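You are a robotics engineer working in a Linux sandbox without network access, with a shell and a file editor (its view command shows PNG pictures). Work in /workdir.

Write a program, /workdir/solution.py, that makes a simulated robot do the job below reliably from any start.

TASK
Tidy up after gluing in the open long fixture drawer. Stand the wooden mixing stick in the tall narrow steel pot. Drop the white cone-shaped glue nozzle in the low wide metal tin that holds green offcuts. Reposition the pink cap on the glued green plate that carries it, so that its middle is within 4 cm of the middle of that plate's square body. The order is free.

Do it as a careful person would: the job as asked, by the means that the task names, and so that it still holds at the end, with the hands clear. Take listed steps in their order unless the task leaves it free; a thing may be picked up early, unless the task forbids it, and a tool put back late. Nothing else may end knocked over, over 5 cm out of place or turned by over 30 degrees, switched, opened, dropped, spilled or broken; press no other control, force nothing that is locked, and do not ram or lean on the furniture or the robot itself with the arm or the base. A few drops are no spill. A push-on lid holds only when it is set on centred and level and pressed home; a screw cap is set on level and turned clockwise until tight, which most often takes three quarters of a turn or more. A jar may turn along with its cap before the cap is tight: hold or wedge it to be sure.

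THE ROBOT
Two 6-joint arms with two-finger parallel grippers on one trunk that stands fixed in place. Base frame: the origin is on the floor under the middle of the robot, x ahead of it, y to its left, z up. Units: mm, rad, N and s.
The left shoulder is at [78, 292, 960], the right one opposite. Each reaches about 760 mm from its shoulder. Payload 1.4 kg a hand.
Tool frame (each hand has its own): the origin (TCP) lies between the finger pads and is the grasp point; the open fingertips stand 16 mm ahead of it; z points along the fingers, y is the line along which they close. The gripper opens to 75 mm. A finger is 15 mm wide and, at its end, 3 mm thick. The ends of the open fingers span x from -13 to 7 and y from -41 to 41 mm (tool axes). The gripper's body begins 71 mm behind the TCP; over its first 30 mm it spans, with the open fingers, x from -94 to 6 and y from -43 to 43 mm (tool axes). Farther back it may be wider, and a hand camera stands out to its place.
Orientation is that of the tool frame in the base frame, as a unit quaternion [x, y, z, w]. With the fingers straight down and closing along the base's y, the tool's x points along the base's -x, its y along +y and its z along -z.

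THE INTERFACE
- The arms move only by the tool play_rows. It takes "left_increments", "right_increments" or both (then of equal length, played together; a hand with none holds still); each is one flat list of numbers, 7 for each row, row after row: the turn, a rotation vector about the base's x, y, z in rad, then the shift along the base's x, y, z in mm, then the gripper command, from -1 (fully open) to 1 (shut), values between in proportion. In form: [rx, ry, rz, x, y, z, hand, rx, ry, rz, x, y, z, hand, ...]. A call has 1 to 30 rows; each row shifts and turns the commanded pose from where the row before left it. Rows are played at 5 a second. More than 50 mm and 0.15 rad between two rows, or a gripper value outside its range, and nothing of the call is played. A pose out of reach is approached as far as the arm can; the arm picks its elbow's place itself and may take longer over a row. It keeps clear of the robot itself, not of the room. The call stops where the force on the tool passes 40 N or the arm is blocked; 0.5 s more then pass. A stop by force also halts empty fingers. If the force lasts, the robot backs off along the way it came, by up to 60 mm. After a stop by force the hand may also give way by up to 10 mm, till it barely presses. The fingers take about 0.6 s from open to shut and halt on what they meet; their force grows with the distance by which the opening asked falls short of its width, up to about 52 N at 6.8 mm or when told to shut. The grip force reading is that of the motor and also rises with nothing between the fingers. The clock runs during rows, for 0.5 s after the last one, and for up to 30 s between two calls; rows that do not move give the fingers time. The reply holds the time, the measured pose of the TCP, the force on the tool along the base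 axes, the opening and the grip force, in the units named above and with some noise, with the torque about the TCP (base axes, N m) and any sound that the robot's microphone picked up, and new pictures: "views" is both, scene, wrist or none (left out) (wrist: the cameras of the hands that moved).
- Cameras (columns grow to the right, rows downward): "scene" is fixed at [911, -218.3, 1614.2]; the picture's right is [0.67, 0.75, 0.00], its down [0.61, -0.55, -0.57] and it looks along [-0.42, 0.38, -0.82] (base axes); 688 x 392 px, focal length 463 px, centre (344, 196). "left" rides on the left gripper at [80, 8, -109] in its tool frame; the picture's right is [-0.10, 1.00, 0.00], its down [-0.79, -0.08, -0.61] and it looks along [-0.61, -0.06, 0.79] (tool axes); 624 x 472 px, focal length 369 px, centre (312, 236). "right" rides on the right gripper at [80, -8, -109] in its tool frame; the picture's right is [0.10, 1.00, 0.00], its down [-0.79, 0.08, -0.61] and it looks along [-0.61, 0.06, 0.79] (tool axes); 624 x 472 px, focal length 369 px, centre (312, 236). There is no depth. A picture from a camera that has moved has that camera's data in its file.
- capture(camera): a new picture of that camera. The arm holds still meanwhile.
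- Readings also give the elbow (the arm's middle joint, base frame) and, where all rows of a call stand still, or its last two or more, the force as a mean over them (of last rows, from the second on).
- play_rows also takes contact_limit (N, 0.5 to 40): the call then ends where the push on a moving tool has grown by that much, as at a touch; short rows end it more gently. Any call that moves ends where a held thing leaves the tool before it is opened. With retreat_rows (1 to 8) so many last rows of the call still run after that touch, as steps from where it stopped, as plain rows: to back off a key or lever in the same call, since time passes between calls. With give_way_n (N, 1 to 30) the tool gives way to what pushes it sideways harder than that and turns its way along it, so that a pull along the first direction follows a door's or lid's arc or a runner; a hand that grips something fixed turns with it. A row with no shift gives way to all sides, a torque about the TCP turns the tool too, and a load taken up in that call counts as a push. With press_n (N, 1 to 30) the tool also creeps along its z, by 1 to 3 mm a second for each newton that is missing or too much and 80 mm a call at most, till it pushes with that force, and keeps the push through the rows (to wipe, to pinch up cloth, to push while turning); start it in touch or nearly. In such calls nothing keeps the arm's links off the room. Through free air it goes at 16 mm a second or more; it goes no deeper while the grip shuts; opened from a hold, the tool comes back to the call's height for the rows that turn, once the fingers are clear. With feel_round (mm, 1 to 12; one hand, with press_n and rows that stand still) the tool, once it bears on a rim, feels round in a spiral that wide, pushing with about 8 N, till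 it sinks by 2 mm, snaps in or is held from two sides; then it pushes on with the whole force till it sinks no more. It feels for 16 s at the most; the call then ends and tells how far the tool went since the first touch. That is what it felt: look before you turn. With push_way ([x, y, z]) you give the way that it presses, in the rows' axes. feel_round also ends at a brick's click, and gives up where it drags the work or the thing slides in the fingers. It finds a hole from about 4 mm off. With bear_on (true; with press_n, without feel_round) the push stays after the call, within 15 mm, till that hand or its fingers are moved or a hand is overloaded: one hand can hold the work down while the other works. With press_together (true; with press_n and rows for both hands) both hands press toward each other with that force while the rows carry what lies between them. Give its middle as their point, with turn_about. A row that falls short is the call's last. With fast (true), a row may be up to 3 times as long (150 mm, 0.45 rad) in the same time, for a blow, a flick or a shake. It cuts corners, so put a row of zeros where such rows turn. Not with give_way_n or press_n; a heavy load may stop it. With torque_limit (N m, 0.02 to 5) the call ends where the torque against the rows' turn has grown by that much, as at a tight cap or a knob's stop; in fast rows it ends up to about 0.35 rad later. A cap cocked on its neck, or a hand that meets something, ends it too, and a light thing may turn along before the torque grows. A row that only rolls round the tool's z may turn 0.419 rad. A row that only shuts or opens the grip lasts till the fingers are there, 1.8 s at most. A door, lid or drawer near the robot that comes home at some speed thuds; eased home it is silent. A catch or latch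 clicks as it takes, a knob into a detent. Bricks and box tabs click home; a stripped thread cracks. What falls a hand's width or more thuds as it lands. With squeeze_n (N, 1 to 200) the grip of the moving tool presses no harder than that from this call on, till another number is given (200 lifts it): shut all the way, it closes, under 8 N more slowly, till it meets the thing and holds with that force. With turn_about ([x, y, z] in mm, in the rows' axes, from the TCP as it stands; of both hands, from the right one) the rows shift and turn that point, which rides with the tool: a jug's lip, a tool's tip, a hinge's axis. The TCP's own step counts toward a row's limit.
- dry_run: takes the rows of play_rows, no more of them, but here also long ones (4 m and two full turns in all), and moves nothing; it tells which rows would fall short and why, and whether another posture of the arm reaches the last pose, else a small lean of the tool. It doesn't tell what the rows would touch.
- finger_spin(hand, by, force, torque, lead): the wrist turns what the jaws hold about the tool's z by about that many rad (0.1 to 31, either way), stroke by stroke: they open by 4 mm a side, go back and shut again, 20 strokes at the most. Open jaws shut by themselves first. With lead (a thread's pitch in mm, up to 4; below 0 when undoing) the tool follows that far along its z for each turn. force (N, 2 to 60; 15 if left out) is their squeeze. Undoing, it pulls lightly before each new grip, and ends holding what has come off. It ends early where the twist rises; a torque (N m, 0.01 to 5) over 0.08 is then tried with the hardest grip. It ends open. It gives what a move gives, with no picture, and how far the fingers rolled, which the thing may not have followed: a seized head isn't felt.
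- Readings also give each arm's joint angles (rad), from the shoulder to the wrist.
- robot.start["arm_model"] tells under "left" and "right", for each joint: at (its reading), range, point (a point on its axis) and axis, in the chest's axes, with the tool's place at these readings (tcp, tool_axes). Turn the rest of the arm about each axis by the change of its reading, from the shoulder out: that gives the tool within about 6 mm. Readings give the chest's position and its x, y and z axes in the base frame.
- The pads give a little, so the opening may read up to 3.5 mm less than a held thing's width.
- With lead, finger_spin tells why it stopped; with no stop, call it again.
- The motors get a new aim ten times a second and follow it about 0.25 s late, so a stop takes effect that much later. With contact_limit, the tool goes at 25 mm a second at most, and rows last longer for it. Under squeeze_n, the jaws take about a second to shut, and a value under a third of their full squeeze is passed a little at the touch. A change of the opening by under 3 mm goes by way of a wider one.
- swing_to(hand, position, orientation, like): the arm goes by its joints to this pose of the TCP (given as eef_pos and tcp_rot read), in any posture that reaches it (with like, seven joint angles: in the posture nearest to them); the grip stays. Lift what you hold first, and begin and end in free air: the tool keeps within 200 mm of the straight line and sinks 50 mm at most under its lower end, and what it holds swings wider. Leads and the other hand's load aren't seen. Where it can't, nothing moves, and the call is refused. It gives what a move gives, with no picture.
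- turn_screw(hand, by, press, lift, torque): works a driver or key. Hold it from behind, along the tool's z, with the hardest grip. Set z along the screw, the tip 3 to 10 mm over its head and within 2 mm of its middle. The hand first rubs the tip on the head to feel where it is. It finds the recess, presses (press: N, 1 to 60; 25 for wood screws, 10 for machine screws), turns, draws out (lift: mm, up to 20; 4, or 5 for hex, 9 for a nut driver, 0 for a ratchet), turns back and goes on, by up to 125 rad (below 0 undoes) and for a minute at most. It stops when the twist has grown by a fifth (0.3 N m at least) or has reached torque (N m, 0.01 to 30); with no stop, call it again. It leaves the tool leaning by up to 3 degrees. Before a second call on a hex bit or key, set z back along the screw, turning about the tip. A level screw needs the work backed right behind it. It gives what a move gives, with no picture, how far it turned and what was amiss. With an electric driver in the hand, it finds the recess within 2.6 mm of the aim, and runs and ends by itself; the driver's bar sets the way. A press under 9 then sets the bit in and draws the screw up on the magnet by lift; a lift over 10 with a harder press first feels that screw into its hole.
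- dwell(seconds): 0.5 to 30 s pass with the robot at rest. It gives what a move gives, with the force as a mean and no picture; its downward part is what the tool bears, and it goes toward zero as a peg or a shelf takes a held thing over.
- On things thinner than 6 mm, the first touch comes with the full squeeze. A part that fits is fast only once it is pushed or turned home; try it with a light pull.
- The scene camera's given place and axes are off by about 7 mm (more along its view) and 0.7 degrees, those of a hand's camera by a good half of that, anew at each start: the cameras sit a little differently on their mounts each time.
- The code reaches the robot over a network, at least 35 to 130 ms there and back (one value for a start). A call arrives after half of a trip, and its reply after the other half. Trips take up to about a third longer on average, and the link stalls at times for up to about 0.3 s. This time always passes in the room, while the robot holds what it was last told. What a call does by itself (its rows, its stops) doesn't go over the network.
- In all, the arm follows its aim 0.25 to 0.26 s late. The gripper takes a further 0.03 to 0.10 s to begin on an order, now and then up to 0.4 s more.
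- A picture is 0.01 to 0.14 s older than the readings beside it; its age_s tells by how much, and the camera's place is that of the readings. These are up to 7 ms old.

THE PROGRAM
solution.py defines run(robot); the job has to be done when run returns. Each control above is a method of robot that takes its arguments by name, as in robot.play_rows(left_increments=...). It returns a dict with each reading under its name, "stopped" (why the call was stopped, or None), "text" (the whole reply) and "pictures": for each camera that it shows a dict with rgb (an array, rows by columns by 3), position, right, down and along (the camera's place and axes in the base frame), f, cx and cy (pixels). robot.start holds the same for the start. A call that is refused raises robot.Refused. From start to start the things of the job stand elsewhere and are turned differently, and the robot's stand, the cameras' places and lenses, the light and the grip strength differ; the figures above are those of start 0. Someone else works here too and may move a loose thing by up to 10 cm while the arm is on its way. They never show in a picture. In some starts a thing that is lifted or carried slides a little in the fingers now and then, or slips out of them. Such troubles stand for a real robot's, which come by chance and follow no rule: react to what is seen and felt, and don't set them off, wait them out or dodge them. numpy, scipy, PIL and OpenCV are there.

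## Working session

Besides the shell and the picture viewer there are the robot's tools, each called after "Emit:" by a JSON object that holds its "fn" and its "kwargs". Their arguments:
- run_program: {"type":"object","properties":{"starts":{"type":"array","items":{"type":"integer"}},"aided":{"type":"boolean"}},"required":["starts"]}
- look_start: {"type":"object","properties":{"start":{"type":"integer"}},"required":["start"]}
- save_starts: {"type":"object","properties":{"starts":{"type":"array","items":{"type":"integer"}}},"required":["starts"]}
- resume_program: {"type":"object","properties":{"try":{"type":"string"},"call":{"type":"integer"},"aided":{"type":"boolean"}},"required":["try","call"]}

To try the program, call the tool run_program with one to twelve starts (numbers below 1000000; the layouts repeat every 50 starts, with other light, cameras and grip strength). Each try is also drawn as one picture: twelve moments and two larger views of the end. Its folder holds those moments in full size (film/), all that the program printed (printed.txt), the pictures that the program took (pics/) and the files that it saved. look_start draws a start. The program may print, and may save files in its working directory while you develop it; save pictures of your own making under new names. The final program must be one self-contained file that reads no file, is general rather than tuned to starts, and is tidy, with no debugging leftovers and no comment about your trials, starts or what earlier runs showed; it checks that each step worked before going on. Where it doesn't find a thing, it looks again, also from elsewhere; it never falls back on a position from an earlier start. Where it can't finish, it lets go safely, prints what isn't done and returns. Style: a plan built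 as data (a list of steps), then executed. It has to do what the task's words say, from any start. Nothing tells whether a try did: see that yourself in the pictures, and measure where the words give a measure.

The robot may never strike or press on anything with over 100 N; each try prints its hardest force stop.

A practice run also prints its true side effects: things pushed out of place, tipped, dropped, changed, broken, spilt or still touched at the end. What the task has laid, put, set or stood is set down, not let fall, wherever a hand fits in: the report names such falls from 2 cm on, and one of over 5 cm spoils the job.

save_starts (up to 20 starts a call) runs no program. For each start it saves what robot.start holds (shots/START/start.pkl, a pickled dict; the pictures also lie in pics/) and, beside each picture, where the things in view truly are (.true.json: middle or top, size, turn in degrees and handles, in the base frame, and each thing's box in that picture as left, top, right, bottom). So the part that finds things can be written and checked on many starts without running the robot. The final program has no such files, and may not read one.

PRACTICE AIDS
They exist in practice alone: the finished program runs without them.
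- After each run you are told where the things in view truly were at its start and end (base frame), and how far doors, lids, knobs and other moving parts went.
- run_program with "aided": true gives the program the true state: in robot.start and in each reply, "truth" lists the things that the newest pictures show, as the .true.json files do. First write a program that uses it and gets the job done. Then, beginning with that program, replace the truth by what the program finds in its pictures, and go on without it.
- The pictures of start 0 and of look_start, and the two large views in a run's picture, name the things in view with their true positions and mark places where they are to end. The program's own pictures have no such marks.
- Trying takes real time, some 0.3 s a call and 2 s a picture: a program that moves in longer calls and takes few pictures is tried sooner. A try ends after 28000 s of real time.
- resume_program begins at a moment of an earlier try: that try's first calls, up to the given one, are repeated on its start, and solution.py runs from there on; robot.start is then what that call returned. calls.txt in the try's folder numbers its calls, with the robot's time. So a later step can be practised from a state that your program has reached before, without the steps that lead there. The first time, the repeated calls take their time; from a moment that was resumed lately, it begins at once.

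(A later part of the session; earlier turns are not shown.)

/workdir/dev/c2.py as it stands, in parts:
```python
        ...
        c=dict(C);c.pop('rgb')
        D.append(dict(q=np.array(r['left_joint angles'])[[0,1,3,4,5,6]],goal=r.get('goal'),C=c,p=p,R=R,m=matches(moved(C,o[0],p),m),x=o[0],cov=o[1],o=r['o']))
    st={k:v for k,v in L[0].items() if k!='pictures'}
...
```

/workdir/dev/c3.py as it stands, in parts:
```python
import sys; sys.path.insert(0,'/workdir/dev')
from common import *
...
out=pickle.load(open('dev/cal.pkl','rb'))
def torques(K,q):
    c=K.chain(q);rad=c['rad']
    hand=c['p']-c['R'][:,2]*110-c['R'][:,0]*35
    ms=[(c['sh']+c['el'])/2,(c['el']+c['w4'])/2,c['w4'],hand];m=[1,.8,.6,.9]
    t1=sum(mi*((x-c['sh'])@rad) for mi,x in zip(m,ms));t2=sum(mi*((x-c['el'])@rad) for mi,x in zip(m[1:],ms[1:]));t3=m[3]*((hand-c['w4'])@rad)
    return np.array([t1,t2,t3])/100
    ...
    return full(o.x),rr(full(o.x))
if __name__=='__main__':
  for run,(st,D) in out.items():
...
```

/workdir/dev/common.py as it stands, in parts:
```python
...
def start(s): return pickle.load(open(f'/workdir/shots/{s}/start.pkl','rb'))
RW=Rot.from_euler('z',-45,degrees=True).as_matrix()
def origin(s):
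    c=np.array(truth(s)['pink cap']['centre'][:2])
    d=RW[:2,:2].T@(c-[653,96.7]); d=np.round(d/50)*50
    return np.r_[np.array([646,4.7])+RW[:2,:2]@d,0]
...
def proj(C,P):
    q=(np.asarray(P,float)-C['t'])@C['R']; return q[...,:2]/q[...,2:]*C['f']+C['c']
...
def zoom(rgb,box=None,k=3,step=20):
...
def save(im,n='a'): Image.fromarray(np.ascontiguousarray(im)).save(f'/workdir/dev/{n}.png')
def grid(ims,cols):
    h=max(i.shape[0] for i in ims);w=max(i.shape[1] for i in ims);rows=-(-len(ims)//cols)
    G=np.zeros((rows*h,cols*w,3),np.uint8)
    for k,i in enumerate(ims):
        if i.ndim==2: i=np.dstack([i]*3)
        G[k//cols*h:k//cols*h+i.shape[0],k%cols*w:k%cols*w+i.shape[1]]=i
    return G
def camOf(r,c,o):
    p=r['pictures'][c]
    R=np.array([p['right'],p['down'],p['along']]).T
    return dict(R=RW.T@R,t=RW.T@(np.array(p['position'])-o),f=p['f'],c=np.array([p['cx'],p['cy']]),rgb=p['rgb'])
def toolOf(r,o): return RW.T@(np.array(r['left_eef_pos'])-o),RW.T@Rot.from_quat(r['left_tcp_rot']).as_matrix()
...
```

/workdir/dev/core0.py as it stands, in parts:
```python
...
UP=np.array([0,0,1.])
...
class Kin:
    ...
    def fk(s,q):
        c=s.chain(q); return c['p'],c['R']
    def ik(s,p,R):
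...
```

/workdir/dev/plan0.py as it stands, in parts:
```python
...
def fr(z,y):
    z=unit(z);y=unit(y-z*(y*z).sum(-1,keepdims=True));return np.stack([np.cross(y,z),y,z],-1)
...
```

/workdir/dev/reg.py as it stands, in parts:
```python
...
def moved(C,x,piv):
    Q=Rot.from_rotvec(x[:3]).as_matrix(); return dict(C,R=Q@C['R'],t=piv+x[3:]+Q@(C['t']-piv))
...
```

```bash
cd /workdir; export OMP_NUM_THREADS=1 OPENBLAS_NUM_THREADS=1; cat > dev/c4.py <<'E'
import sys; sys.path.insert(0,'/workdir/dev')
from common import *
from core0 import Kin,UP
from reg import moved
from c3 import torques,out
def jac(K,q):
    p0,R0=K.fk(q);P,Rs=K.fk(q+np.eye(6)*1e-5)
    return RW.T@Rot.from_matrix(Rs@R0.T).as_rotvec().T/1e-5,RW.T@(P-p0).T/1e-5
def sk(v): return np.cross(np.eye(3),v)
def lin(d):
    P,tg,n,N,I=d['m'];x=d['x']
    f=lambda x,P=P,k=1:((proj(dict(moved(d['C'],x,d['p']),f=d['C']['f']*k),P)-tg)*n).sum(1)
    r=f(x);J=np.stack([(f(x+e*1e-5)-r)/1e-5 for e in np.eye(6)],1)
    front=((d['C']['t']-P)*N).sum(1)>0
    G=np.stack([(f(x,P+N*1e-3*~front[:,None])-r)/1e-3,(f(x,P+N*1e-3*front[:,None])-r)/1e-3,(f(x,P+UP*1e-3*~front[:,None])-r)/1e-3,(f(x,P+UP*1e-3*front[:,None])-r)/1e-3,(f(x,k=1.001)-r)/1e-3,np.ones(len(r))],1)
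    return J,J@x-r,G
def cols(K,d):
    Jw,Jv=jac(K,d['q']);R=d['R'];Z=np.zeros;t=torques(K,d['q']);Jq=np.r_[Jw,Jv]
    return dict(q=(Jq,.05),qw=(np.r_[Jw,Z((3,6))],.05),qv=(np.r_[Z((3,6)),Jv],.02),ct=(np.r_[Z((3,3)),R],3),
      cr=(np.r_[R,np.cross(R.T,d['p']-d['C']['t']).T],.008),sag=(Jq[:,1:4]*t,.01),sagw=(np.r_[Jw,Z((3,6))][:,1:4]*t,.01),bk=(Jq*d['sg'],.005),b=(np.r_[Z((3,3)),np.eye(3)],10),br=(np.r_[np.eye(3),np.cross(np.eye(3),d['p']).T],.01),
      sin=(np.c_[Jq*np.sin(d['q']),Jq*np.cos(d['q'])],.01),tr=(np.r_[R,Z((3,3))],.03))
def solve(D,names,geo=None):
    A=np.concatenate([np.c_[d['J']@np.concatenate([d['c'][k][0] for k in names],1),d['G']] for d in D]);y=np.concatenate([d['y'] for d in D])
    S=np.r_[np.concatenate([[D[0]['c'][k][1]]*D[0]['c'][k][0].shape[1] for k in names]),geo if geo is not None else [1e-6]*6]
    w=np.ones(len(y))*.3
    for i in range(8):
        B=A*w[:,None]*S;th=S*np.linalg.solve(B.T@B+np.eye(len(S)),B.T@(y*w));r=A@th-y;w=.4/np.sqrt(1+r*r)
    o={};k=0
    for nm in names: m=D[0]['c'][nm][0].shape[1];o[nm]=th[k:k+m];k+=m
    o['geo']=th[k:]
    return o,r
for run,(st,D) in out.items():
    K=Kin(st);prev=None
    for d in D:
        d['sg']=np.zeros(6) if prev is None else np.sign(d['q']-prev);prev=d['q']
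        d['J'],d['y'],d['G']=lin(d);d['c']=cols(K,d)
if __name__=='__main__':
  geo=[1,1,2,2,.01,1]
  for run,(st,D) in out.items():
    print(run)
    for names,g in [('q ct cr',None),('q ct cr b',None),('qw qv ct cr',None),('qw qv ct cr',geo),('qw qv ct cr bk',geo),('qw qv ct cr bk sag',geo),('q ct cr bk sag b',geo),('q ct cr bk sag b br sin',geo)]:
        o,r=solve(D,names.split(),g);a=abs(r)
        print(' %.2f %.2f'%(np.median(a),np.percentile(a,90)),*[f"{k} {np.round(v if k in('ct','b','geo') else np.degrees(v),2 if k in('geo','bk','sag') else 1)}".replace('  ',' ') for k,v in o.items() if k!='sin' and (k!='geo' or g)])
E
time python dev/c4.py
```

```text
007_start1
 1.51 4.79 q [-0.5 -0.1 -0.8 -0.8 -1.9 1. ] ct [ 7.5 -0.1 -4.2] cr [-0.6 -1.  0. ]
 0.56 2.11 q [ 0.  0.4 0.2 -4. -1.6 0.9] ct [0.8 1.1 7.6] cr [-0.3 -0.3 -0.1] b [-17.1 -2.2  7.1]
 1.34 3.80 qw [ 0.3 -0.9 -0.9 -0.9 -1.9 1.5] qv [-0.9 0.2 -1.1 0.2 -3.  0.2] ct [ 3.2 -1.7 -3.1] cr [-0.9 -0.5 0. ]
 0.94 3.48 qw [ 0.3 -0.8 -0.8 -0.8 -1.5 1.2] qv [-0.7 0.7 -1.7 0.2 -2.8 0.2] ct [-2.5 -1.7 -0.5] cr [-0.8 -0.  0. ] geo [ 0.6 -1.01 -2.8  2.46 -0.  -0.19]
 0.88 2.71 qw [ 0. -0.9 -0.9 -0.9 -1.8 1. ] qv [-0.5 0.6 -0.8 -0.8 -1.7 0.2] ct [-2.8 -1.6 -1.2] cr [-0.7 -0.1 0. ] bk [-0.19 -0.04 -0.02 0.13 -0.11 0.08] geo [ 0.01 -0.89 -2.41 1.53 -0.  -0.53]
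 0.49 1.72 qw [-0.3 -1.2 -1.2 -1.2 -1.7 0.7] qv [-0.3 -1.9 1.2 -1. -1.4 -0. ] ct [-1.2 0.2 -2. ] cr [-0.4 -0.1 -0. ] bk [-0.11 -0.15 -0.11 0.04 -0.01 0.14] sag [ 0.14 -0.06 -0.86] geo [-0.17 -0.25 -1.9  1.8  0.  0.4 ]
 0.39 1.16 q [-0.4 -1.5 0.4 -3.3 -1.6 0.7] ct [0.8 1.2 2.4] cr [-0.3 -0.2 -0.1] bk [-0.12 -0.1 -0.08 -0.  -0.04 0.05] sag [ 0.09 -0.02 0.16] b [-12.6 -6.1 -1.9] geo [ 0.55 1.42 -1.7  1.78 0.  0.75]
 0.29 1.01 q [-0.2 -0.1 -0.1 -3.5 -2.  0.8] ct [0.1 1.2 0.3] cr [-0.3 -0.2 -0.1] bk [-0.11 -0.14 -0.12 -0.  -0.04 0.08] sag [0.05 0.07 0.06] b [-2.8 -0.1 4.3] br [ 0.4 -0.5 -0. ] geo [ 0.1  0.72 -1.92 1.75 0.01 0.66]
008_start0
 1.30 3.48 q [-1.  0.  0.6 1. -1.1 0.3] ct [ 0.3 -1.2 5.6] cr [-0.1 -0.3 0.1]
 0.73 2.52 q [-0.5 -0.1 0.6 1.9 -1.2 0.6] ct [ 2.2 -0.9 2.1] cr [-0.1 -0.5 0. ] b [ 4.8 7.3 -1.6]
 1.19 3.67 qw [-1.1 0.7 0.7 0.7 -1.2 0.2] qv [-0.9 -0.1 0.7 0.8 -0.4 0.2] ct [ 0.9 -1.4 5.8] cr [-0. -0.4 0. ]
 0.66 2.88 qw [-1.  0.6 0.6 0.6 -1.1 0.4] qv [-0.9 -0.4 1.1 1. -1.  0.1] ct [ 2.1 -1.3 3.3] cr [-0.1 -0.5 0. ] geo [ 0.7  2.02 0.02 2.48 -0.01 1.9 ]
 0.52 2.81 qw [-1.  0.8 0.8 0.8 -1.2 0.3] qv [-1.1 0.5 -0.4 1.7 -0.9 0.1] ct [ 2.2 -1.  2.9] cr [-0.1 -0.6 0. ] bk [-0.05 -0.13 0.06 0.1  0.02 -0.02] geo [ 1.42 1.68 -1.04 2.78 -0.01 1.53]
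 0.50 1.95 qw [-1.1 0.4 0.4 0.4 -1.2 0.1] qv [-1.1 1.4 -2.4 1.9 -1.1 0.1] ct [ 1.9 -1.1 2.2] cr [-0.1 -0.5 0. ] bk [-0.06 -0.02 0.02 -0.01 0.01 -0.01] sag [-0.05 0.28 0.29] geo [ 1.03 2.24 -1.96 3.02 -0.01 1.08]
 0.44 1.46 q [-0.7 -0. -1.7 2.8 -1.2 0.4] ct [ 1.2 -1.1 -0.6] cr [-0.1 -0.5 0. ] bk [-0.1 -0.03 -0.01 -0.04 -0.01 0. ] sag [ 0.02 0.28 -0.08] b [ 5.7 6.8 -4.8] geo [ 0.62 1.48 -2.26 2.46 -0.01 1.07]
 0.31 1.08 q [-1. -0.4 -1.  2.5 -1.2 0.6] ct [ 1.2 -0.9 -0.7] cr [-0. -0.3 0. ] bk [-0.1 -0.  0.  -0.06 -0.02 -0.02] sag [0.07 0.27 0.36] b [13. 12.8 3.1] br [ 0.6 -0.4 -0.3] geo [ 0.59 1.22 -2.59 2.47 -0.  0.94]
008_start2
 0.80 2.71 q [ 0.5 -0.3 0.5 0.4 2. -1.5] ct [-0. -0.9 1.1] cr [-0.2 -0.3 0.1]
 0.71 2.75 q [ 0.4 0.1 0.8 0.4 2. -1.8] ct [ 1.7 -0.9 -2.2] cr [-0.3 -0.5 0.1] b [ 4.4 -0.5 3.8]
 0.75 2.71 qw [ 0.4 0.2 0.2 0.2 1.9 -1.6] qv [ 0.6 -0.2 0.5 0.5 2.2 -0. ] ct [-0.3 0.1 1. ] cr [-0.3 -0.3 0. ]
 0.67 2.47 qw [ 0.3 0.2 0.2 0.2 1.9 -1.7] qv [ 0.7 -0.3 0.7 0.4 2.4 -0.1] ct [0.5 0.4 0.1] cr [-0.2 -0.5 0. ] geo [ 1.38 0.74 -1.5 -0.43 -0.01 1.22]
 0.51 1.76 qw [ 0.3 0.3 0.3 0.3 1.9 -1.7] qv [ 0.6 0.2 -0.  0.6 2.2 -0.1] ct [ 0.  0.4 -2.2] cr [-0.3 -0.3 0.1] bk [-0.15 -0.02 0.02 -0.05 -0.02 -0.1 ] geo [ 1.18 1.37 -1.14 1.62 -0.01 1.14]
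 0.39 1.54 qw [ 0.4 0.5 0.5 0.5 1.9 -1.7] qv [ 0.5 0.8 -0.3 0.7 2.1 -0. ] ct [-0.3 0.4 -2.2] cr [-0.3 -0.2 0.1] bk [-0.17 -0.03 -0.  -0.03 -0.04 -0.1 ] sag [-0.02 -0.07 0.58] geo [ 0.75 0.96 -2.2  0.84 -0.01 0.56]
 0.37 1.44 q [ 0.4 -0.2 0.2 1.2 2. -1.6] ct [-0.4 -1. -3.6] cr [-0.3 -0.3 0.1] bk [-0.17 -0.04 -0.  -0.03 -0.03 -0.08] sag [ 0.03 -0.07 0.38] b [ 4.4 1.1 -2.4] geo [-0.01 0.52 -1.54 1.64 -0.01 0.63]
 0.34 1.35 q [ 0.3 -1.3 0.3 1.6 1.9 -1.7] ct [ 0. -1.2 -3.1] cr [-0.4 -0.2 0.1] bk [-0.16 -0.05 0.01 -0.01 -0.02 -0.09] sag [0.08 0.06 0.06] b [9.8 0.5 0. ] br [-0.1 -0.3 0.1] geo [ 0.25 0.72 -1.52 1.52 -0.  0.59]
008_start3
 1.23 2.96 q [-0.9 -0.3 0.9 2.1 -0.6 0.9] ct [-3.5 -1.1 12.3] cr [-0. -0.5 0.1]
 0.71 2.20 q [ 0.2 0.4 0.9 2.3 -0.5 1.4] ct [-0.9 -2.4 4.8] cr [-0.2 -0.5 0.1] b [ 3.4 13.8 5. ]
 0.97 3.14 qw [-1.  1.1 1.1 1.1 -0.5 0.8] qv [-0.6 -0.5 1.3 0.9 0.1 0.3] ct [-2.2 -2.8 11. ] cr [-0.2 -0.7 0.1]
 0.92 2.65 qw [-1.1 1.  1.  1. -0.5 0.8] qv [-0.7 -0.3 1.1 1.4 -0.3 0.3] ct [ 2.5 -2.5 6.1] cr [-0.2 -0.8 0.1] geo [ 0.98 1.45 -2.29 -0.85 0.  1.27]
 0.66 2.42 qw [-1.  1.1 1.1 1.1 -0.5 0.7] qv [-0.8 0.3 0.  2.2 -0.4 0.2] ct [ 0. -2.1 6.5] cr [-0.2 -0.6 0.1] bk [-0.12 -0.13 -0.13 -0.15 -0.08 -0.11] geo [ 0.32 1.24 -2.83 1.1  0.01 1.23]
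 0.65 2.22 qw [-1.  0.9 0.9 0.9 -0.6 0.8] qv [-0.7 0.6 -0.4 1.5 -0.4 0.3] ct [ 0.8 -2.5 5.5] cr [-0.3 -0.5 0.1] bk [-0.15 0.01 -0.04 -0.01 -0.13 -0.04] sag [-0.02 0.05 0.96] geo [ 0.7  1.31 -3.38 2.63 0.01 1.56]
 0.44 1.46 q [ 0. -0.2 0.4 2.8 -0.6 1.4] ct [-1.1 -2.5 1.2] cr [-0.3 -0.3 0.1] bk [-0.14 -0.04 -0.01 0.01 -0.04 -0.09] sag [0.05 0.02 0.24] b [ 5.8 13.8 0.6] geo [ 0.54 0.57 -2.23 2.21 0.  0.95]
 0.37 1.30 q [-1. -0.3 -0.3 3.1 -0.5 1.5] ct [-1.7 -2.7 1.3] cr [-0.3 -0.3 0.1] bk [-0.12 -0.03 0.02 0.05 -0.02 -0.13] sag [ 0.07 0.11 -0.1 ] b [10.4 13.5 0.5] br [ 0.3 -0.2 -0.3] geo [ 0.42 0.79 -2.26 2.24 0.  1.11]
008_start20
 2.13 5.55 q [-0. -0. -0.2 -1.6 -1.6 -1.2] ct [ 5.6 -1.2 2.1] cr [ 0.4 -1.5 0.1]
 0.61 1.87 q [-0.3 0.2 0.3 -4. -1.8 -1.2] ct [ 0.2 -2.9 11.7] cr [ 0.1 -1.  0.2] b [-15.8 -7.4  4.1]
 1.79 5.68 qw [ 0.2 -1. -1. -1. -1.8 -0.9] qv [ 0.1 0.1 -0.4 -0.3 -0.7 0.4] ct [ 1.9 -3.4 3.2] cr [-0.1 -1.  0.1]
 1.57 4.43 qw [ 0.5 -0.7 -0.7 -0.7 -1.8 -0.8] qv [-0.2 1.3 -1.9 0.2 -1.5 0.3] ct [-1.9 -2.9 2.5] cr [-0. -0.6 0.1] geo [-0.1 -1.26 -4.42 1.71 0.01 -1.22]
 1.07 4.53 qw [ 0.1 -0.7 -0.7 -0.7 -2.1 -0.8] qv [-0.3 1. -1.3 -0.3 -1.9 0.3] ct [ 0.6 -2.5 1.4] cr [-0. -1.1 0.1] bk [-0.38 -0.04 -0.02 0.11 -0.46 -0.28] geo [ 0.42 -0.91 -3.08 1.66 0.  -0.4 ]
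 0.56 2.53 qw [-0. -1.4 -1.4 -1.4 -1.9 -1.2] qv [-0.2 -1.6 0.5 -1.7 -1.6 0.3] ct [-0.6 -2.7 1.3] cr [-0.1 -0.9 0.1] bk [-0.15 -0.05 -0.02 0.  -0.05 -0.09] sag [ 0.13 0.11 -0.78] geo [ 0.38 0.3 -1.65 2.76 -0.  0.05]
 0.39 1.32 q [-0.3 0. -0.1 -3.9 -1.7 -1.2] ct [-0.4 -2.9 8.9] cr [ 0.1 -0.8 0.2] bk [-0.03 -0.07 -0.02 -0.01 0.05 -0.05] sag [0.04 0.04 0.19] b [-14.4 -7.4  3.7] geo [ 0.69 1.11 -2.18 2.04 0.  0.29]
 0.36 1.14 q [-0.1 0.4 -0.5 -3.7 -1.9 -1. ] ct [-1. -2.8 8.1] cr [ 0.1 -0.7 0.2] bk [-0.05 -0.08 -0.02 0.02 0.02 -0.09] sag [ 0.04 0.16 -0.24] b [-6.9 -0.2 8.9] br [ 0.5 -0.5 -0.1] geo [ 0.42 0.77 -2.3  1.94 0.01 0.22]
real	0m2.035s
user	0m1.645s
sys	0m0.303s
```

```bash
cd /workdir; python - <<'E'
import sys; sys.path.insert(0,'dev')
from common import *
ims=[]
for run,i in [('008_start0',4),('008_start2',9),('008_start3',1),('008_start20',11),('007_start1',4),('008_start3',13)]:
    L=pickle.load(open(f'runs/{run}/log.pkl','rb'));ims.append(L[i]['pictures']['left']['rgb'][:400])
save(grid(ims,3))
save(grid([start(s)['pictures']['scene']['rgb'] for s in [0,1,2,3,6,9]],3),'b')
E
```

```text
(no output)
```

View /workdir/dev/a.png

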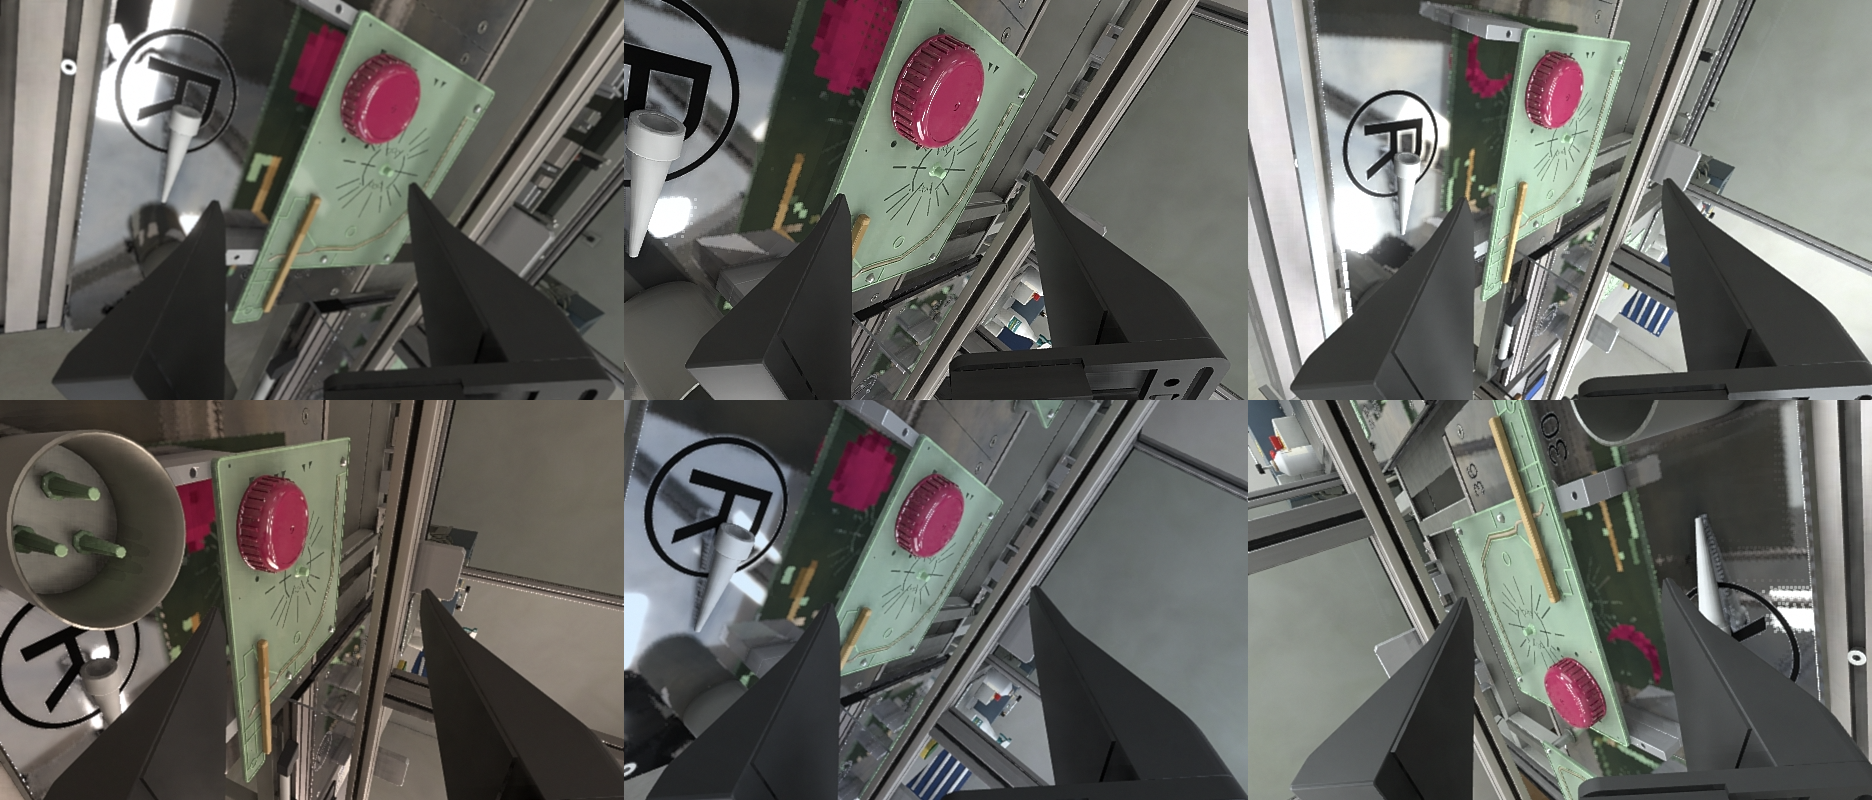

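View /workdir/dev/b.png

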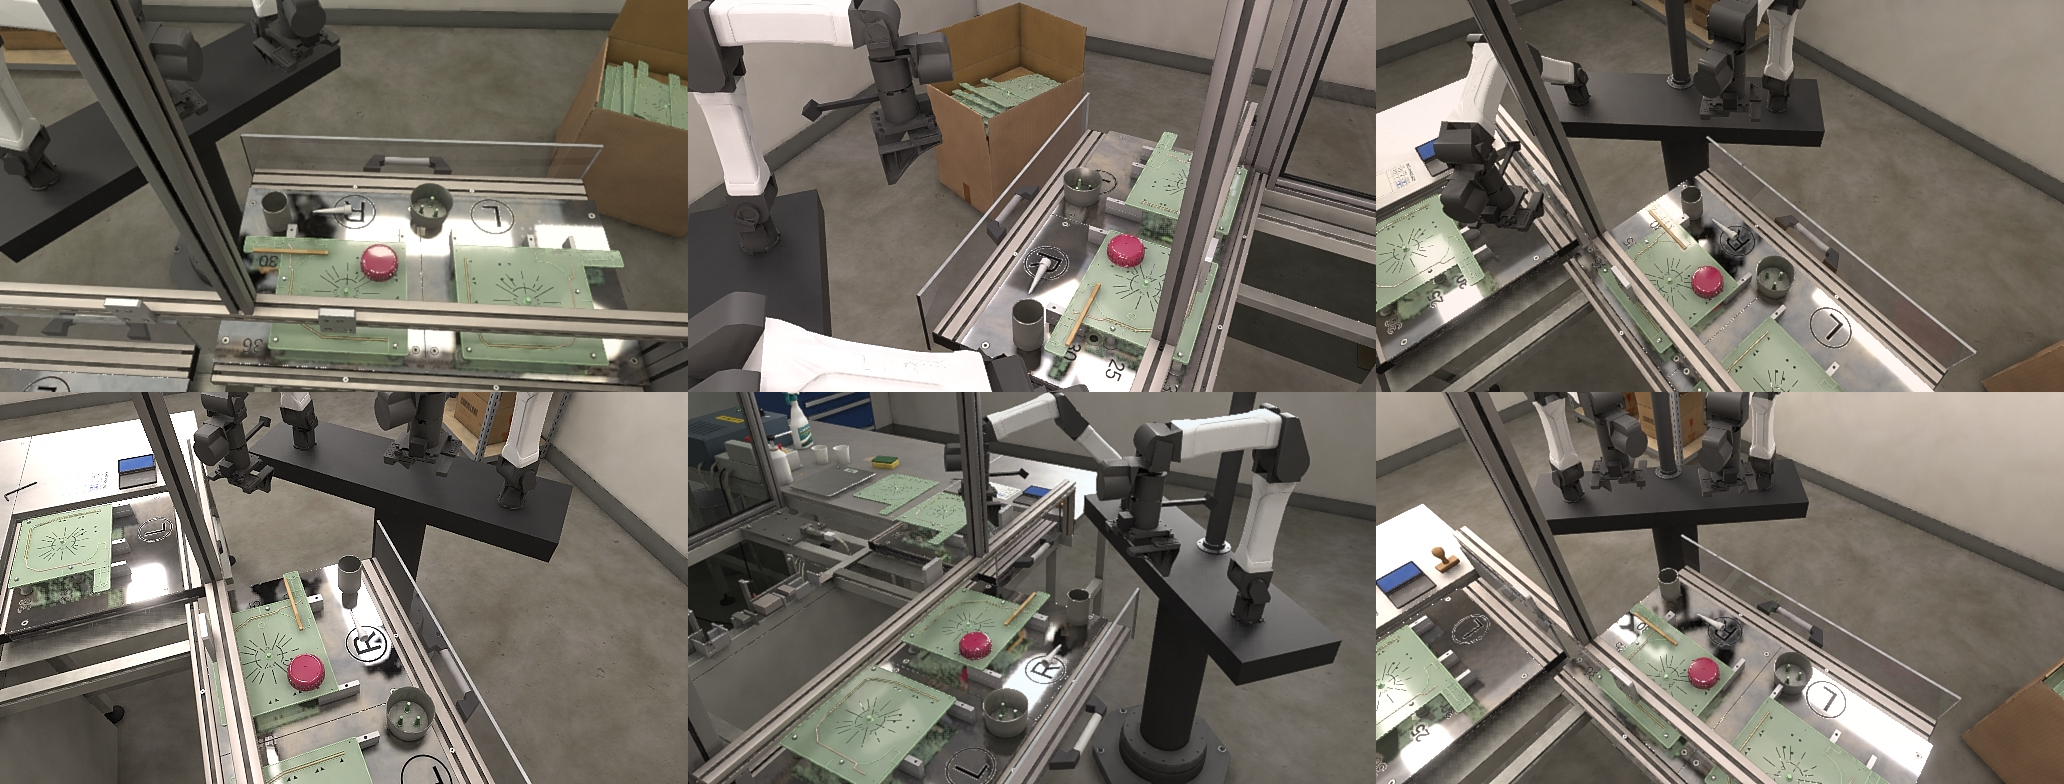

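```bash
cd /workdir; export OMP_NUM_THREADS=1 OPENBLAS_NUM_THREADS=1; cat > dev/c5.py <<'E'
import sys; sys.path.insert(0,'/workdir/dev')
from c4 import *
geo=[.3,.3,.3,.3,1e-6,.3]
for run,(st,D) in out.items():
    K=Kin(st);print(run)
    q0=np.array(st['left_joint angles'])[[0,1,3,4,5,6]];Jw0,Jv0=jac(K,q0);t0=torques(K,q0)
    for d in D:
        J0=np.r_[np.zeros((3,6)),Jv0]
        d['y']=d['y']-d['G']@[.6,1,-2.1,2,0,.8]
        d['c']['q0']=(d['c']['q'][0]-J0,.05);d['c']['sag0']=(d['c']['sag'][0]-J0[:,1:4]*t0,.005)
        d['c']['b']=(d['c']['b'][0],3)
    for names in ['q0 ct cr','q0 ct cr bk','q0 ct cr bk sag','q0 ct cr bk sag0','q0 ct cr bk sag0 b']:
        o,r=solve(D,names.split(),geo);a=abs(r)
        print(' %.2f %.2f'%(np.median(a),np.percentile(a,90)),*[f"{k} {np.round(v if k in('ct','b','geo') else np.degrees(v),2 if k in('geo','bk','sag','sag0') else 1)}".replace('  ',' ') for k,v in o.items() if k!='geo'])
for run,(st,D) in out.items():
    K=Kin(st);print(run)
    E=np.array([d['goal']-d['q'] for d in D[1:]]);Q=np.array([d['q'] for d in D]);dq=np.diff(Q,axis=0);T=np.array([torques(K,d['q']) for d in D[1:]])
    for j in range(6):
        A=np.c_[np.sign(dq[:,j]),np.ones(len(E)),T[:,j-1] if 1<=j<=3 else 0*E[:,0]];ok=(abs(dq[:,j])>.05)&(abs(E).max(1)<.1)
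        c=np.linalg.lstsq(A[ok],E[ok,j],rcond=None)[0];print('  j',j,np.degrees(c),'rms %.2f'%np.degrees((A[ok]@c-E[ok,j]).std()), np.degrees(E[ok,j]) if run=='008_start0' else '')
print(T)
E
python dev/c5.py
```

```text
007_start1
 0.56 1.88 q0 [-0.1 0.3 -0.1 -3.5 -1.6 1.1] ct [0.1 1.4 4.3] cr [-0.4 -0.2 0.2]
 0.42 1.40 q0 [-0.2 0.4 -0.1 -3.8 -1.6 0.8] ct [0.4 1.1 4.1] cr [-0.3 -0.2 -0.1] bk [-0.11 -0.08 -0.09 -0.01 -0.01 0.03]
 0.41 1.36 q0 [-0.1 -0.8 0.2 -3.4 -1.6 0.8] ct [0.1 1. 2.8] cr [-0.3 -0.2 -0.1] bk [-0.11 -0.1 -0.1  0.  -0.02 0.06] sag [ 0.06 -0.01 0.11]
 0.39 1.27 q0 [-0.1 -0.7 0.2 -3.5 -1.6 0.7] ct [0.1 0.9 3.5] cr [-0.3 -0.2 -0.2] bk [-0.11 -0.08 -0.07 -0.  -0.04 0.08] sag0 [ 0.07 -0.01 0.1 ]
 0.38 1.22 q0 [-0.3 -1.1 0.2 -3.4 -1.6 0.7] ct [-0.  1.  3.5] cr [-0.3 -0.2 -0.1] bk [-0.11 -0.09 -0.08 -0.  -0.04 0.06] sag0 [0.08 0.01 0.11] b [-0.2 -1.7 -0.5]
008_start0
 0.65 2.42 q0 [-1.  0.6 0.4 1.8 -1.2 0.7] ct [ 2.8 1.4 -0.7] cr [ 0. -0.5 0.6]
 0.61 1.79 q0 [-1.  0.6 0.  2.1 -1.2 0.7] ct [ 3.  1.2 -0.5] cr [-0. -0.6 0.5] bk [-0.1 -0.07 -0.05 -0.02 -0.02 -0. ]
 0.50 1.75 q0 [-1. -0.2 -1.1 2.8 -1.2 0.6] ct [ 2.9 0.2 -1.4] cr [-0.1 -0.6 0.4] bk [-0.1 -0.02 -0.06 -0.09 -0.  -0.05] sag [ 0.01 0.17 -0.06]
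 0.51 1.72 q0 [-1.1 0.6 -1.7 2.5 -1.2 0.7] ct [ 2.1 0.3 -1.2] cr [-0.1 -0.5 0.5] bk [-0.13 -0.04 -0.02 -0.03 -0.05 0.01] sag0 [0.  0.28 0.05]
 0.45 1.53 q0 [-0.7 -0. -1.8 2.9 -1.3 0.5] ct [ 2.4 -0.9 -1.9] cr [-0.1 -0.5 0.1] bk [-0.11 -0.03 -0.01 -0.04 -0.  0.01] sag0 [ 0.02 0.26 -0.01] b [-2.7 2.1 -1.1]
008_start2
 0.76 2.75 q0 [-0.1 0.4 0.6 0.5 2. -1.5] ct [ 1.7 0.4 -5.8] cr [-0.4 -0.3 0.6]
 0.45 1.81 q0 [-0.2 0.6 -0.1 1.  2. -1.8] ct [ 0.6 0.2 -5.9] cr [-0.3 -0.2 0.5] bk [-0.15 -0.03 0.01 -0.07 -0.01 -0.05]
 0.42 1.87 q0 [-0.2 -0. -0.3 1.1 2. -1.5] ct [ 0.  0.4 -6.2] cr [-0.4 -0.1 0.7] bk [-0.16 -0.02 0.02 -0.06 -0.02 -0.03] sag [0.03 0.02 0.24]
 0.43 1.81 q0 [-0.2 0.3 -0.5 1.  2. -1.6] ct [-0.  0.3 -5.6] cr [-0.3 -0.1 0.6] bk [-0.16 -0.01 0.03 -0.06 -0.04 -0.05] sag0 [0.03 0.05 0.23]
 0.37 1.62 q0 [ 0.3 -0.1 -0.2 1.2 2. -1.7] ct [ 0.5 -0.7 -5.8] cr [-0.3 -0.2 0.2] bk [-0.17 -0.02 0.01 -0.03 -0.05 -0.07] sag0 [ 0.03 -0.01 0.32] b [-1.7 3.3 -1.3]
008_start3
 0.72 2.96 q0 [-1.3 0.5 0.8 2.4 -0.7 1.3] ct [ 0.8 -1.5 2.1] cr [-0.5 -0.7 0.7]
 0.66 2.45 q0 [-1.4 0.5 0.8 2.5 -0.7 1.2] ct [ 1.2 -1.1 1.2] cr [-0.4 -0.7 0.7] bk [-0.17 -0.02 -0.06 0.02 -0.07 0.03]
 0.65 2.34 q0 [-1.4 -0.  0.6 2.7 -0.7 1.1] ct [ 1.1 -1.1 0.7] cr [-0.4 -0.7 0.6] bk [-0.16 -0.02 -0.06 0.01 -0.07 0.02] sag [ 0.01 0.05 -0.03]
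 0.65 2.44 q0 [-1.4 0.4 0.5 2.5 -0.7 1.2] ct [ 1.1 -1.1 1.3] cr [-0.4 -0.7 0.7] bk [-0.17 -0.02 -0.05 0.02 -0.08 0.03] sag0 [0.  0.05 0.01]
 0.45 1.50 q0 [-0.2 -0.1 0.4 2.8 -0.6 1.4] ct [-1. -2.2 1.2] cr [-0.3 -0.4 0.3] bk [-0.14 -0.04 -0.01 0.01 -0.04 -0.07] sag0 [0.04 0.02 0.16] b [-5.8 8.5 0.3]
008_start20
 0.58 1.74 q0 [ 0.2 0.5 0.2 -4.1 -1.9 -1.3] ct [-0.3 -3.1 9.1] cr [ 0.2 -0.8 -0.1]
 0.49 1.46 q0 [ 0.2 0.6 0.1 -4.1 -1.8 -1.4] ct [-0.5 -3.5 9.5] cr [ 0.2 -0.9 -0.2] bk [-0.05 -0.04 -0.  -0.01 0.04 0. ]
 0.46 1.44 q0 [ 0.3 -0.1 0.2 -3.9 -1.8 -1.2] ct [-0.9 -3.7 8.9] cr [ 0.2 -0.8 -0.1] bk [-0.06 -0.06 -0.01 0.01 0.03 0.02] sag [ 0.04 -0.  0.19]
 0.45 1.40 q0 [ 0.3 0. -0.1 -3.9 -1.8 -1.4] ct [-0.8 -3.7 9.4] cr [ 0.2 -0.8 -0.3] bk [-0.05 -0.06 -0.  -0.  0.03 0.03] sag0 [0.03 0.05 0.17]
 0.39 1.31 q0 [-0.2 0.1 -0.1 -3.9 -1.8 -1.3] ct [-0.6 -2.9 9.7] cr [ 0.2 -0.9 0.1] bk [-0.03 -0.07 -0.01 -0.02 0.05 -0.05] sag0 [0.03 0.04 0.14] b [ 1.1 -3.8 0.2]
007_start1
  j 0 [0.14 0.02 0.  ] rms 0.10 
  j 1 [ 0.88  1.61 -0.18] rms 0.20 
  j 2 [ 0.27 -6.66  1.34] rms 0.44 
  j 3 [ 0.27 -0.35  0.13] rms 0.28 
  j 4 [0.4  0.05 0.  ] rms 0.22 
  j 5 [ 0.29 -0.03  0.  ] rms 0.13 
008_start0
  j 0 [ 0.16 -0.08  0.  ] rms 0.12 [ 0.24  0.08 -0.01 -0.19  0.08  0.06 -0.27  0.13 -0.46 -0.01 -0.21 -0.43  0.16  0.05 -0.19  0.06]
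  j 1 [ 0.58 -0.44  0.04] rms 0.37 [ 0.3   0.96 -0.58 -0.63  0.84  1.62 -0.57  0.22 -0.53  0.86 -0.58 -0.17 -0.63  0.75 -0.91  0.41 -0.97  0.31]
  j 2 [ 0.38 -1.59  0.32] rms 0.55 [ 0.57 -1.17  0.26 -1.27  0.06 -0.24  0.35 -0.94  0.41  1.26 -0.3  -0.4   0.36 -0.31  0.7   0.07]
  j 3 [ 0.03  0.84 -1.84] rms 0.43 [-1.01  0.76 -0.38 -0.02  0.9   1.62  0.01  0.01 -0.21  0.54 -0.3  -0.6   0.62  0.59 -0.15  0.09 -0.75  0.08]
  j 4 [ 0.4  -0.06  0.  ] rms 0.20 [ 0.42 -0.3   0.04  0.47  0.07 -0.66  0.43  0.53 -0.19  0.66 -0.71  0.22 -0.27 -0.69  0.41  0.41 -0.38  0.1 ]
  j 5 [ 0.28 -0.11  0.  ] rms 0.19 [-0.52  0.43  0.29 -0.22  0.15 -0.73 -0.17 -0.49  0.23 -0.58 -0.43  0.02 -0.2  -0.45 -0.3  -0.05  0.22]
008_start2
  j 0 [ 0.15 -0.02  0.  ] rms 0.10 
  j 1 [ 0.73  0.34 -0.05] rms 0.31 
  j 2 [ 0.34  1.23 -0.28] rms 0.70 
  j 3 [ 0.36  0.08 -0.12] rms 0.42 
  j 4 [0.31 0.03 0.  ] rms 0.19 
  j 5 [0.38 0.09 0.  ] rms 0.14 
008_start3
  j 0 [ 0.08 -0.02  0.  ] rms 0.09 
  j 1 [ 0.65 -0.93  0.09] rms 0.31 
  j 2 [ 0.48  6.9  -1.38] rms 0.57 
  j 3 [ 0.4  -0.2   0.43] rms 0.40 
  j 4 [ 0.27 -0.11  0.  ] rms 0.12 
  j 5 [ 0.23 -0.    0.  ] rms 0.13 
008_start20
  j 0 [0.07 0.02 0.  ] rms 0.13 
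  j 1 [ 0.59 -0.32  0.05] rms 0.24 
  j 2 [ 0.39 -0.4  -0.01] rms 0.75 
  j 3 [ 0.03  0.92 -1.37] rms 0.40 
  j 4 [0.48 0.01 0.  ] rms 0.15 
  j 5 [0.23 0.01 0.  ] rms 0.20 
[[ 8.85  5.24  0.67]
 [ 6.62  4.79  0.85]
 [11.18  5.19  0.42]
 [10.23  4.8   0.1 ]
 [10.22  4.81  0.2 ]
 [ 7.63  5.12  0.66]
 [10.04  4.84  0.11]
 [ 5.71  5.09  0.58]
 [10.75  5.05  0.3 ]
 [11.06  5.3   0.51]
 [ 7.37  4.58  0.96]
 [ 5.77  5.05  0.29]
 [ 7.78  4.53  0.85]
 [ 9.27  5.16  0.38]
 [ 9.09  5.01  0.27]
 [ 7.77  5.33  0.63]
 [11.7   4.95  0.16]
 [ 8.72  5.06  0.34]]
```

```bash
cd /workdir; export OMP_NUM_THREADS=1 OPENBLAS_NUM_THREADS=1; cat > dev/c6.py <<'E'
import sys; sys.path.insert(0,'/workdir/dev')
from common import *
from core0 import *
from plan0 import fr
import collections
st=collections.defaultdict(list)
for s in range(40):
    b=RW.T@(np.array([60,300,0])-origin(s));st[tuple(np.round(b[:2]).astype(int))].append(s)
K=Kin(start(0));print(K.l1,K.l2,K.l3,K.r0,K.bend,K.base,K.off,K.range)
for b,ss in sorted(st.items()):
    print(b,ss,[tuple(np.round(start(s)['right_eef_pos']).astype(int)) for s in ss[:1]]);o=origin(ss[0])
    for y in(-143,-68):
      for sg in(1,-1):
        row=[]
        for l in(0,5,10,15,20,30):
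            best=(-99,0)
            for t in(-30,-15,0,15,30,45):
                z=np.array([0,np.sin(np.radians(t)),-np.cos(np.radians(t))]);R=Rot.from_rotvec([0,-np.radians(l),0]).as_matrix()@fr(z,np.array([sg,0,0.]))
                p=np.array([-77,y,804])-R[:,2]*16
                q,sl=K.ik(RW@p+o,RW@R);jm=np.minimum(q-K.range[:,0],K.range[:,1]-q).min()
                if jm>.08: best=max(best,(sl,t))
            row.append('%d:%4.0f(%d)'%(l,*best))
        print('   y',y,'sg',sg,*row)
E
python dev/c6.py
```

```text
264.0512260906962 252.2311836391369 73.9368748780001 19.9849943707773 0.23992202643637328 [ 60.  299.9 960. ] [ 43.98  -0.01 166.35] [[-2.58  3.02]
 [-1.54  2.06]
 [ 0.03  3.05]
 [-1.54  1.54]
 [ 0.03  3.11]
 [-2.06  2.06]]
(np.int64(-673), np.int64(-256)) [1, 21] [(np.int64(308), np.int64(-300), np.int64(885))]
   y -143 sg 1 0: -64(30) 5: -45(15) 10: -24(15) 15:  -3(15) 20:  17(15) 30:  59(0)
   y -143 sg -1 0: -63(45) 5: -43(45) 10: -23(45) 15:  -1(30) 20:  21(30) 30:  63(30)
   y -68 sg 1 0: -57(45) 5: -42(45) 10: -25(30) 15:  -7(30) 20:  11(15) 30:  50(15)
   y -68 sg -1 0: -61(45) 5: -41(45) 10: -21(45) 15:  -1(45) 20:  19(45) 30:  56(45)
(np.int64(-673), np.int64(-206)) [3, 8, 9, 18, 23, 25, 27, 29, 32, 34, 38] [(np.int64(307), np.int64(-300), np.int64(884))]
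   y -143 sg 1 0: -99(0) 5: -47(15) 10: -24(0) 15:  -2(0) 20:  20(0) 30:  63(0)
   y -143 sg -1 0: -99(0) 5: -45(30) 10: -23(30) 15:  -1(30) 20:  21(30) 30:  64(15)
   y -68 sg 1 0: -62(30) 5: -44(30) 10: -25(15) 15:  -4(15) 20:  16(15) 30:  56(15)
   y -68 sg -1 0: -62(45) 5: -41(45) 10: -21(45) 15:  -1(45) 20:  19(45) 30:  61(30)
(np.int64(-623), np.int64(-256)) [5, 7, 12, 24, 26, 30, 36, 39] [(np.int64(264), np.int64(-74), np.int64(1025))]
   y -143 sg 1 0: -14(30) 5:   5(15) 10:  26(15) 15:  46(15) 20:  67(15) 30: 107(0)
   y -143 sg -1 0: -14(45) 5:   7(45) 10:  27(45) 15:  48(30) 20:  70(30) 30: 112(30)
   y -68 sg 1 0:  -7(45) 5:   8(45) 10:  25(30) 15:  43(30) 20:  61(30) 30:  99(15)
   y -68 sg -1 0: -11(45) 5:   9(45) 10:  29(45) 15:  49(45) 20:  68(45) 30: 105(45)
(np.int64(-623), np.int64(-206)) [0, 4, 10, 14, 15, 16, 19, 20, 33, 35] [(np.int64(260), np.int64(-78), np.int64(1026))]
   y -143 sg 1 0: -99(0) 5:   3(15) 10:  25(0) 15:  47(0) 20:  69(0) 30: 112(0)
   y -143 sg -1 0: -99(0) 5:   4(30) 10:  26(30) 15:  48(30) 20:  70(30) 30: 113(15)
   y -68 sg 1 0: -12(30) 5:   6(30) 10:  25(15) 15:  45(15) 20:  66(15) 30: 105(15)
   y -68 sg -1 0: -12(45) 5:   9(45) 10:  29(45) 15:  49(45) 20:  69(45) 30: 110(30)
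(np.int64(-573), np.int64(-256)) [6, 17, 22] [(np.int64(499), np.int64(-300), np.int64(891))]
   y -143 sg 1 0:  35(30) 5:  54(15) 10:  75(15) 15:  96(15) 20: 116(15) 30: 156(15)
   y -143 sg -1 0:  36(45) 5:  56(45) 10:  77(45) 15:  98(30) 20: 119(30) 30: 162(30)
   y -68 sg 1 0:  43(45) 5:  58(45) 10:  75(30) 15:  93(30) 20: 111(30) 30: 147(15)
   y -68 sg -1 0:  39(45) 5:  59(45) 10:  79(45) 15:  99(45) 20: 118(45) 30: 155(45)
(np.int64(-573), np.int64(-206)) [2, 11, 13, 28, 31, 37] [(np.int64(497), np.int64(-301), np.int64(887))]
   y -143 sg 1 0:  31(15) 5:  52(15) 10:  74(0) 15:  96(0) 20: 118(0) 30: 162(0)
   y -143 sg -1 0:  31(30) 5:  53(30) 10:  75(30) 15:  97(30) 20: 119(30) 30: 162(30)
   y -68 sg 1 0:  38(30) 5:  56(30) 10:  74(30) 15:  95(15) 20: 115(15) 30: 155(15)
   y -68 sg -1 0:  38(45) 5:  58(45) 10:  79(45) 15:  99(45) 20: 119(45) 30: 159(30)
```

```bash
cd /workdir; python - <<'E'
import sys; sys.path.insert(0,'dev')
from common import *
ims=[]
for run,i in [('008_start0',6),('008_start2',6),('008_start20',4),('007_start1',8)]:
    L=pickle.load(open(f'runs/{run}/log.pkl','rb'));r=L[i];C=camOf(r,'left',r['o']);p,R=toolOf(r,r['o']);h=r['left_width']/2
    g=(255*(C['rgb']/255.)**.6).astype(np.uint8)
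    im=zoom(g,(120,160,540,360),k=2)
    for s in(1,-1):
        for P in [(7,s*h,16),(-10,s*h,16),(7,s*(h+3),16),(-35,s*h,-20),(7,s*h,-30)]:
            uv=(proj(C,p+R@P)-[120,160])*2;cv2.circle(im,tuple(uv.astype(int)),2,(255,0,0),-1)
    ims.append(im);print(C['f'],R.T@(C['t']-p),r['left_width'])
save(grid(ims,2))
E
```

```text
368.6 [  79.89    8.39 -109.17] 74.9
368.6 [  79.98    8.04 -108.84] 75.2
368.6 [  80.51    7.75 -108.89] 75.1
368.6 [  79.7     8.16 -109.28] 75.1
```

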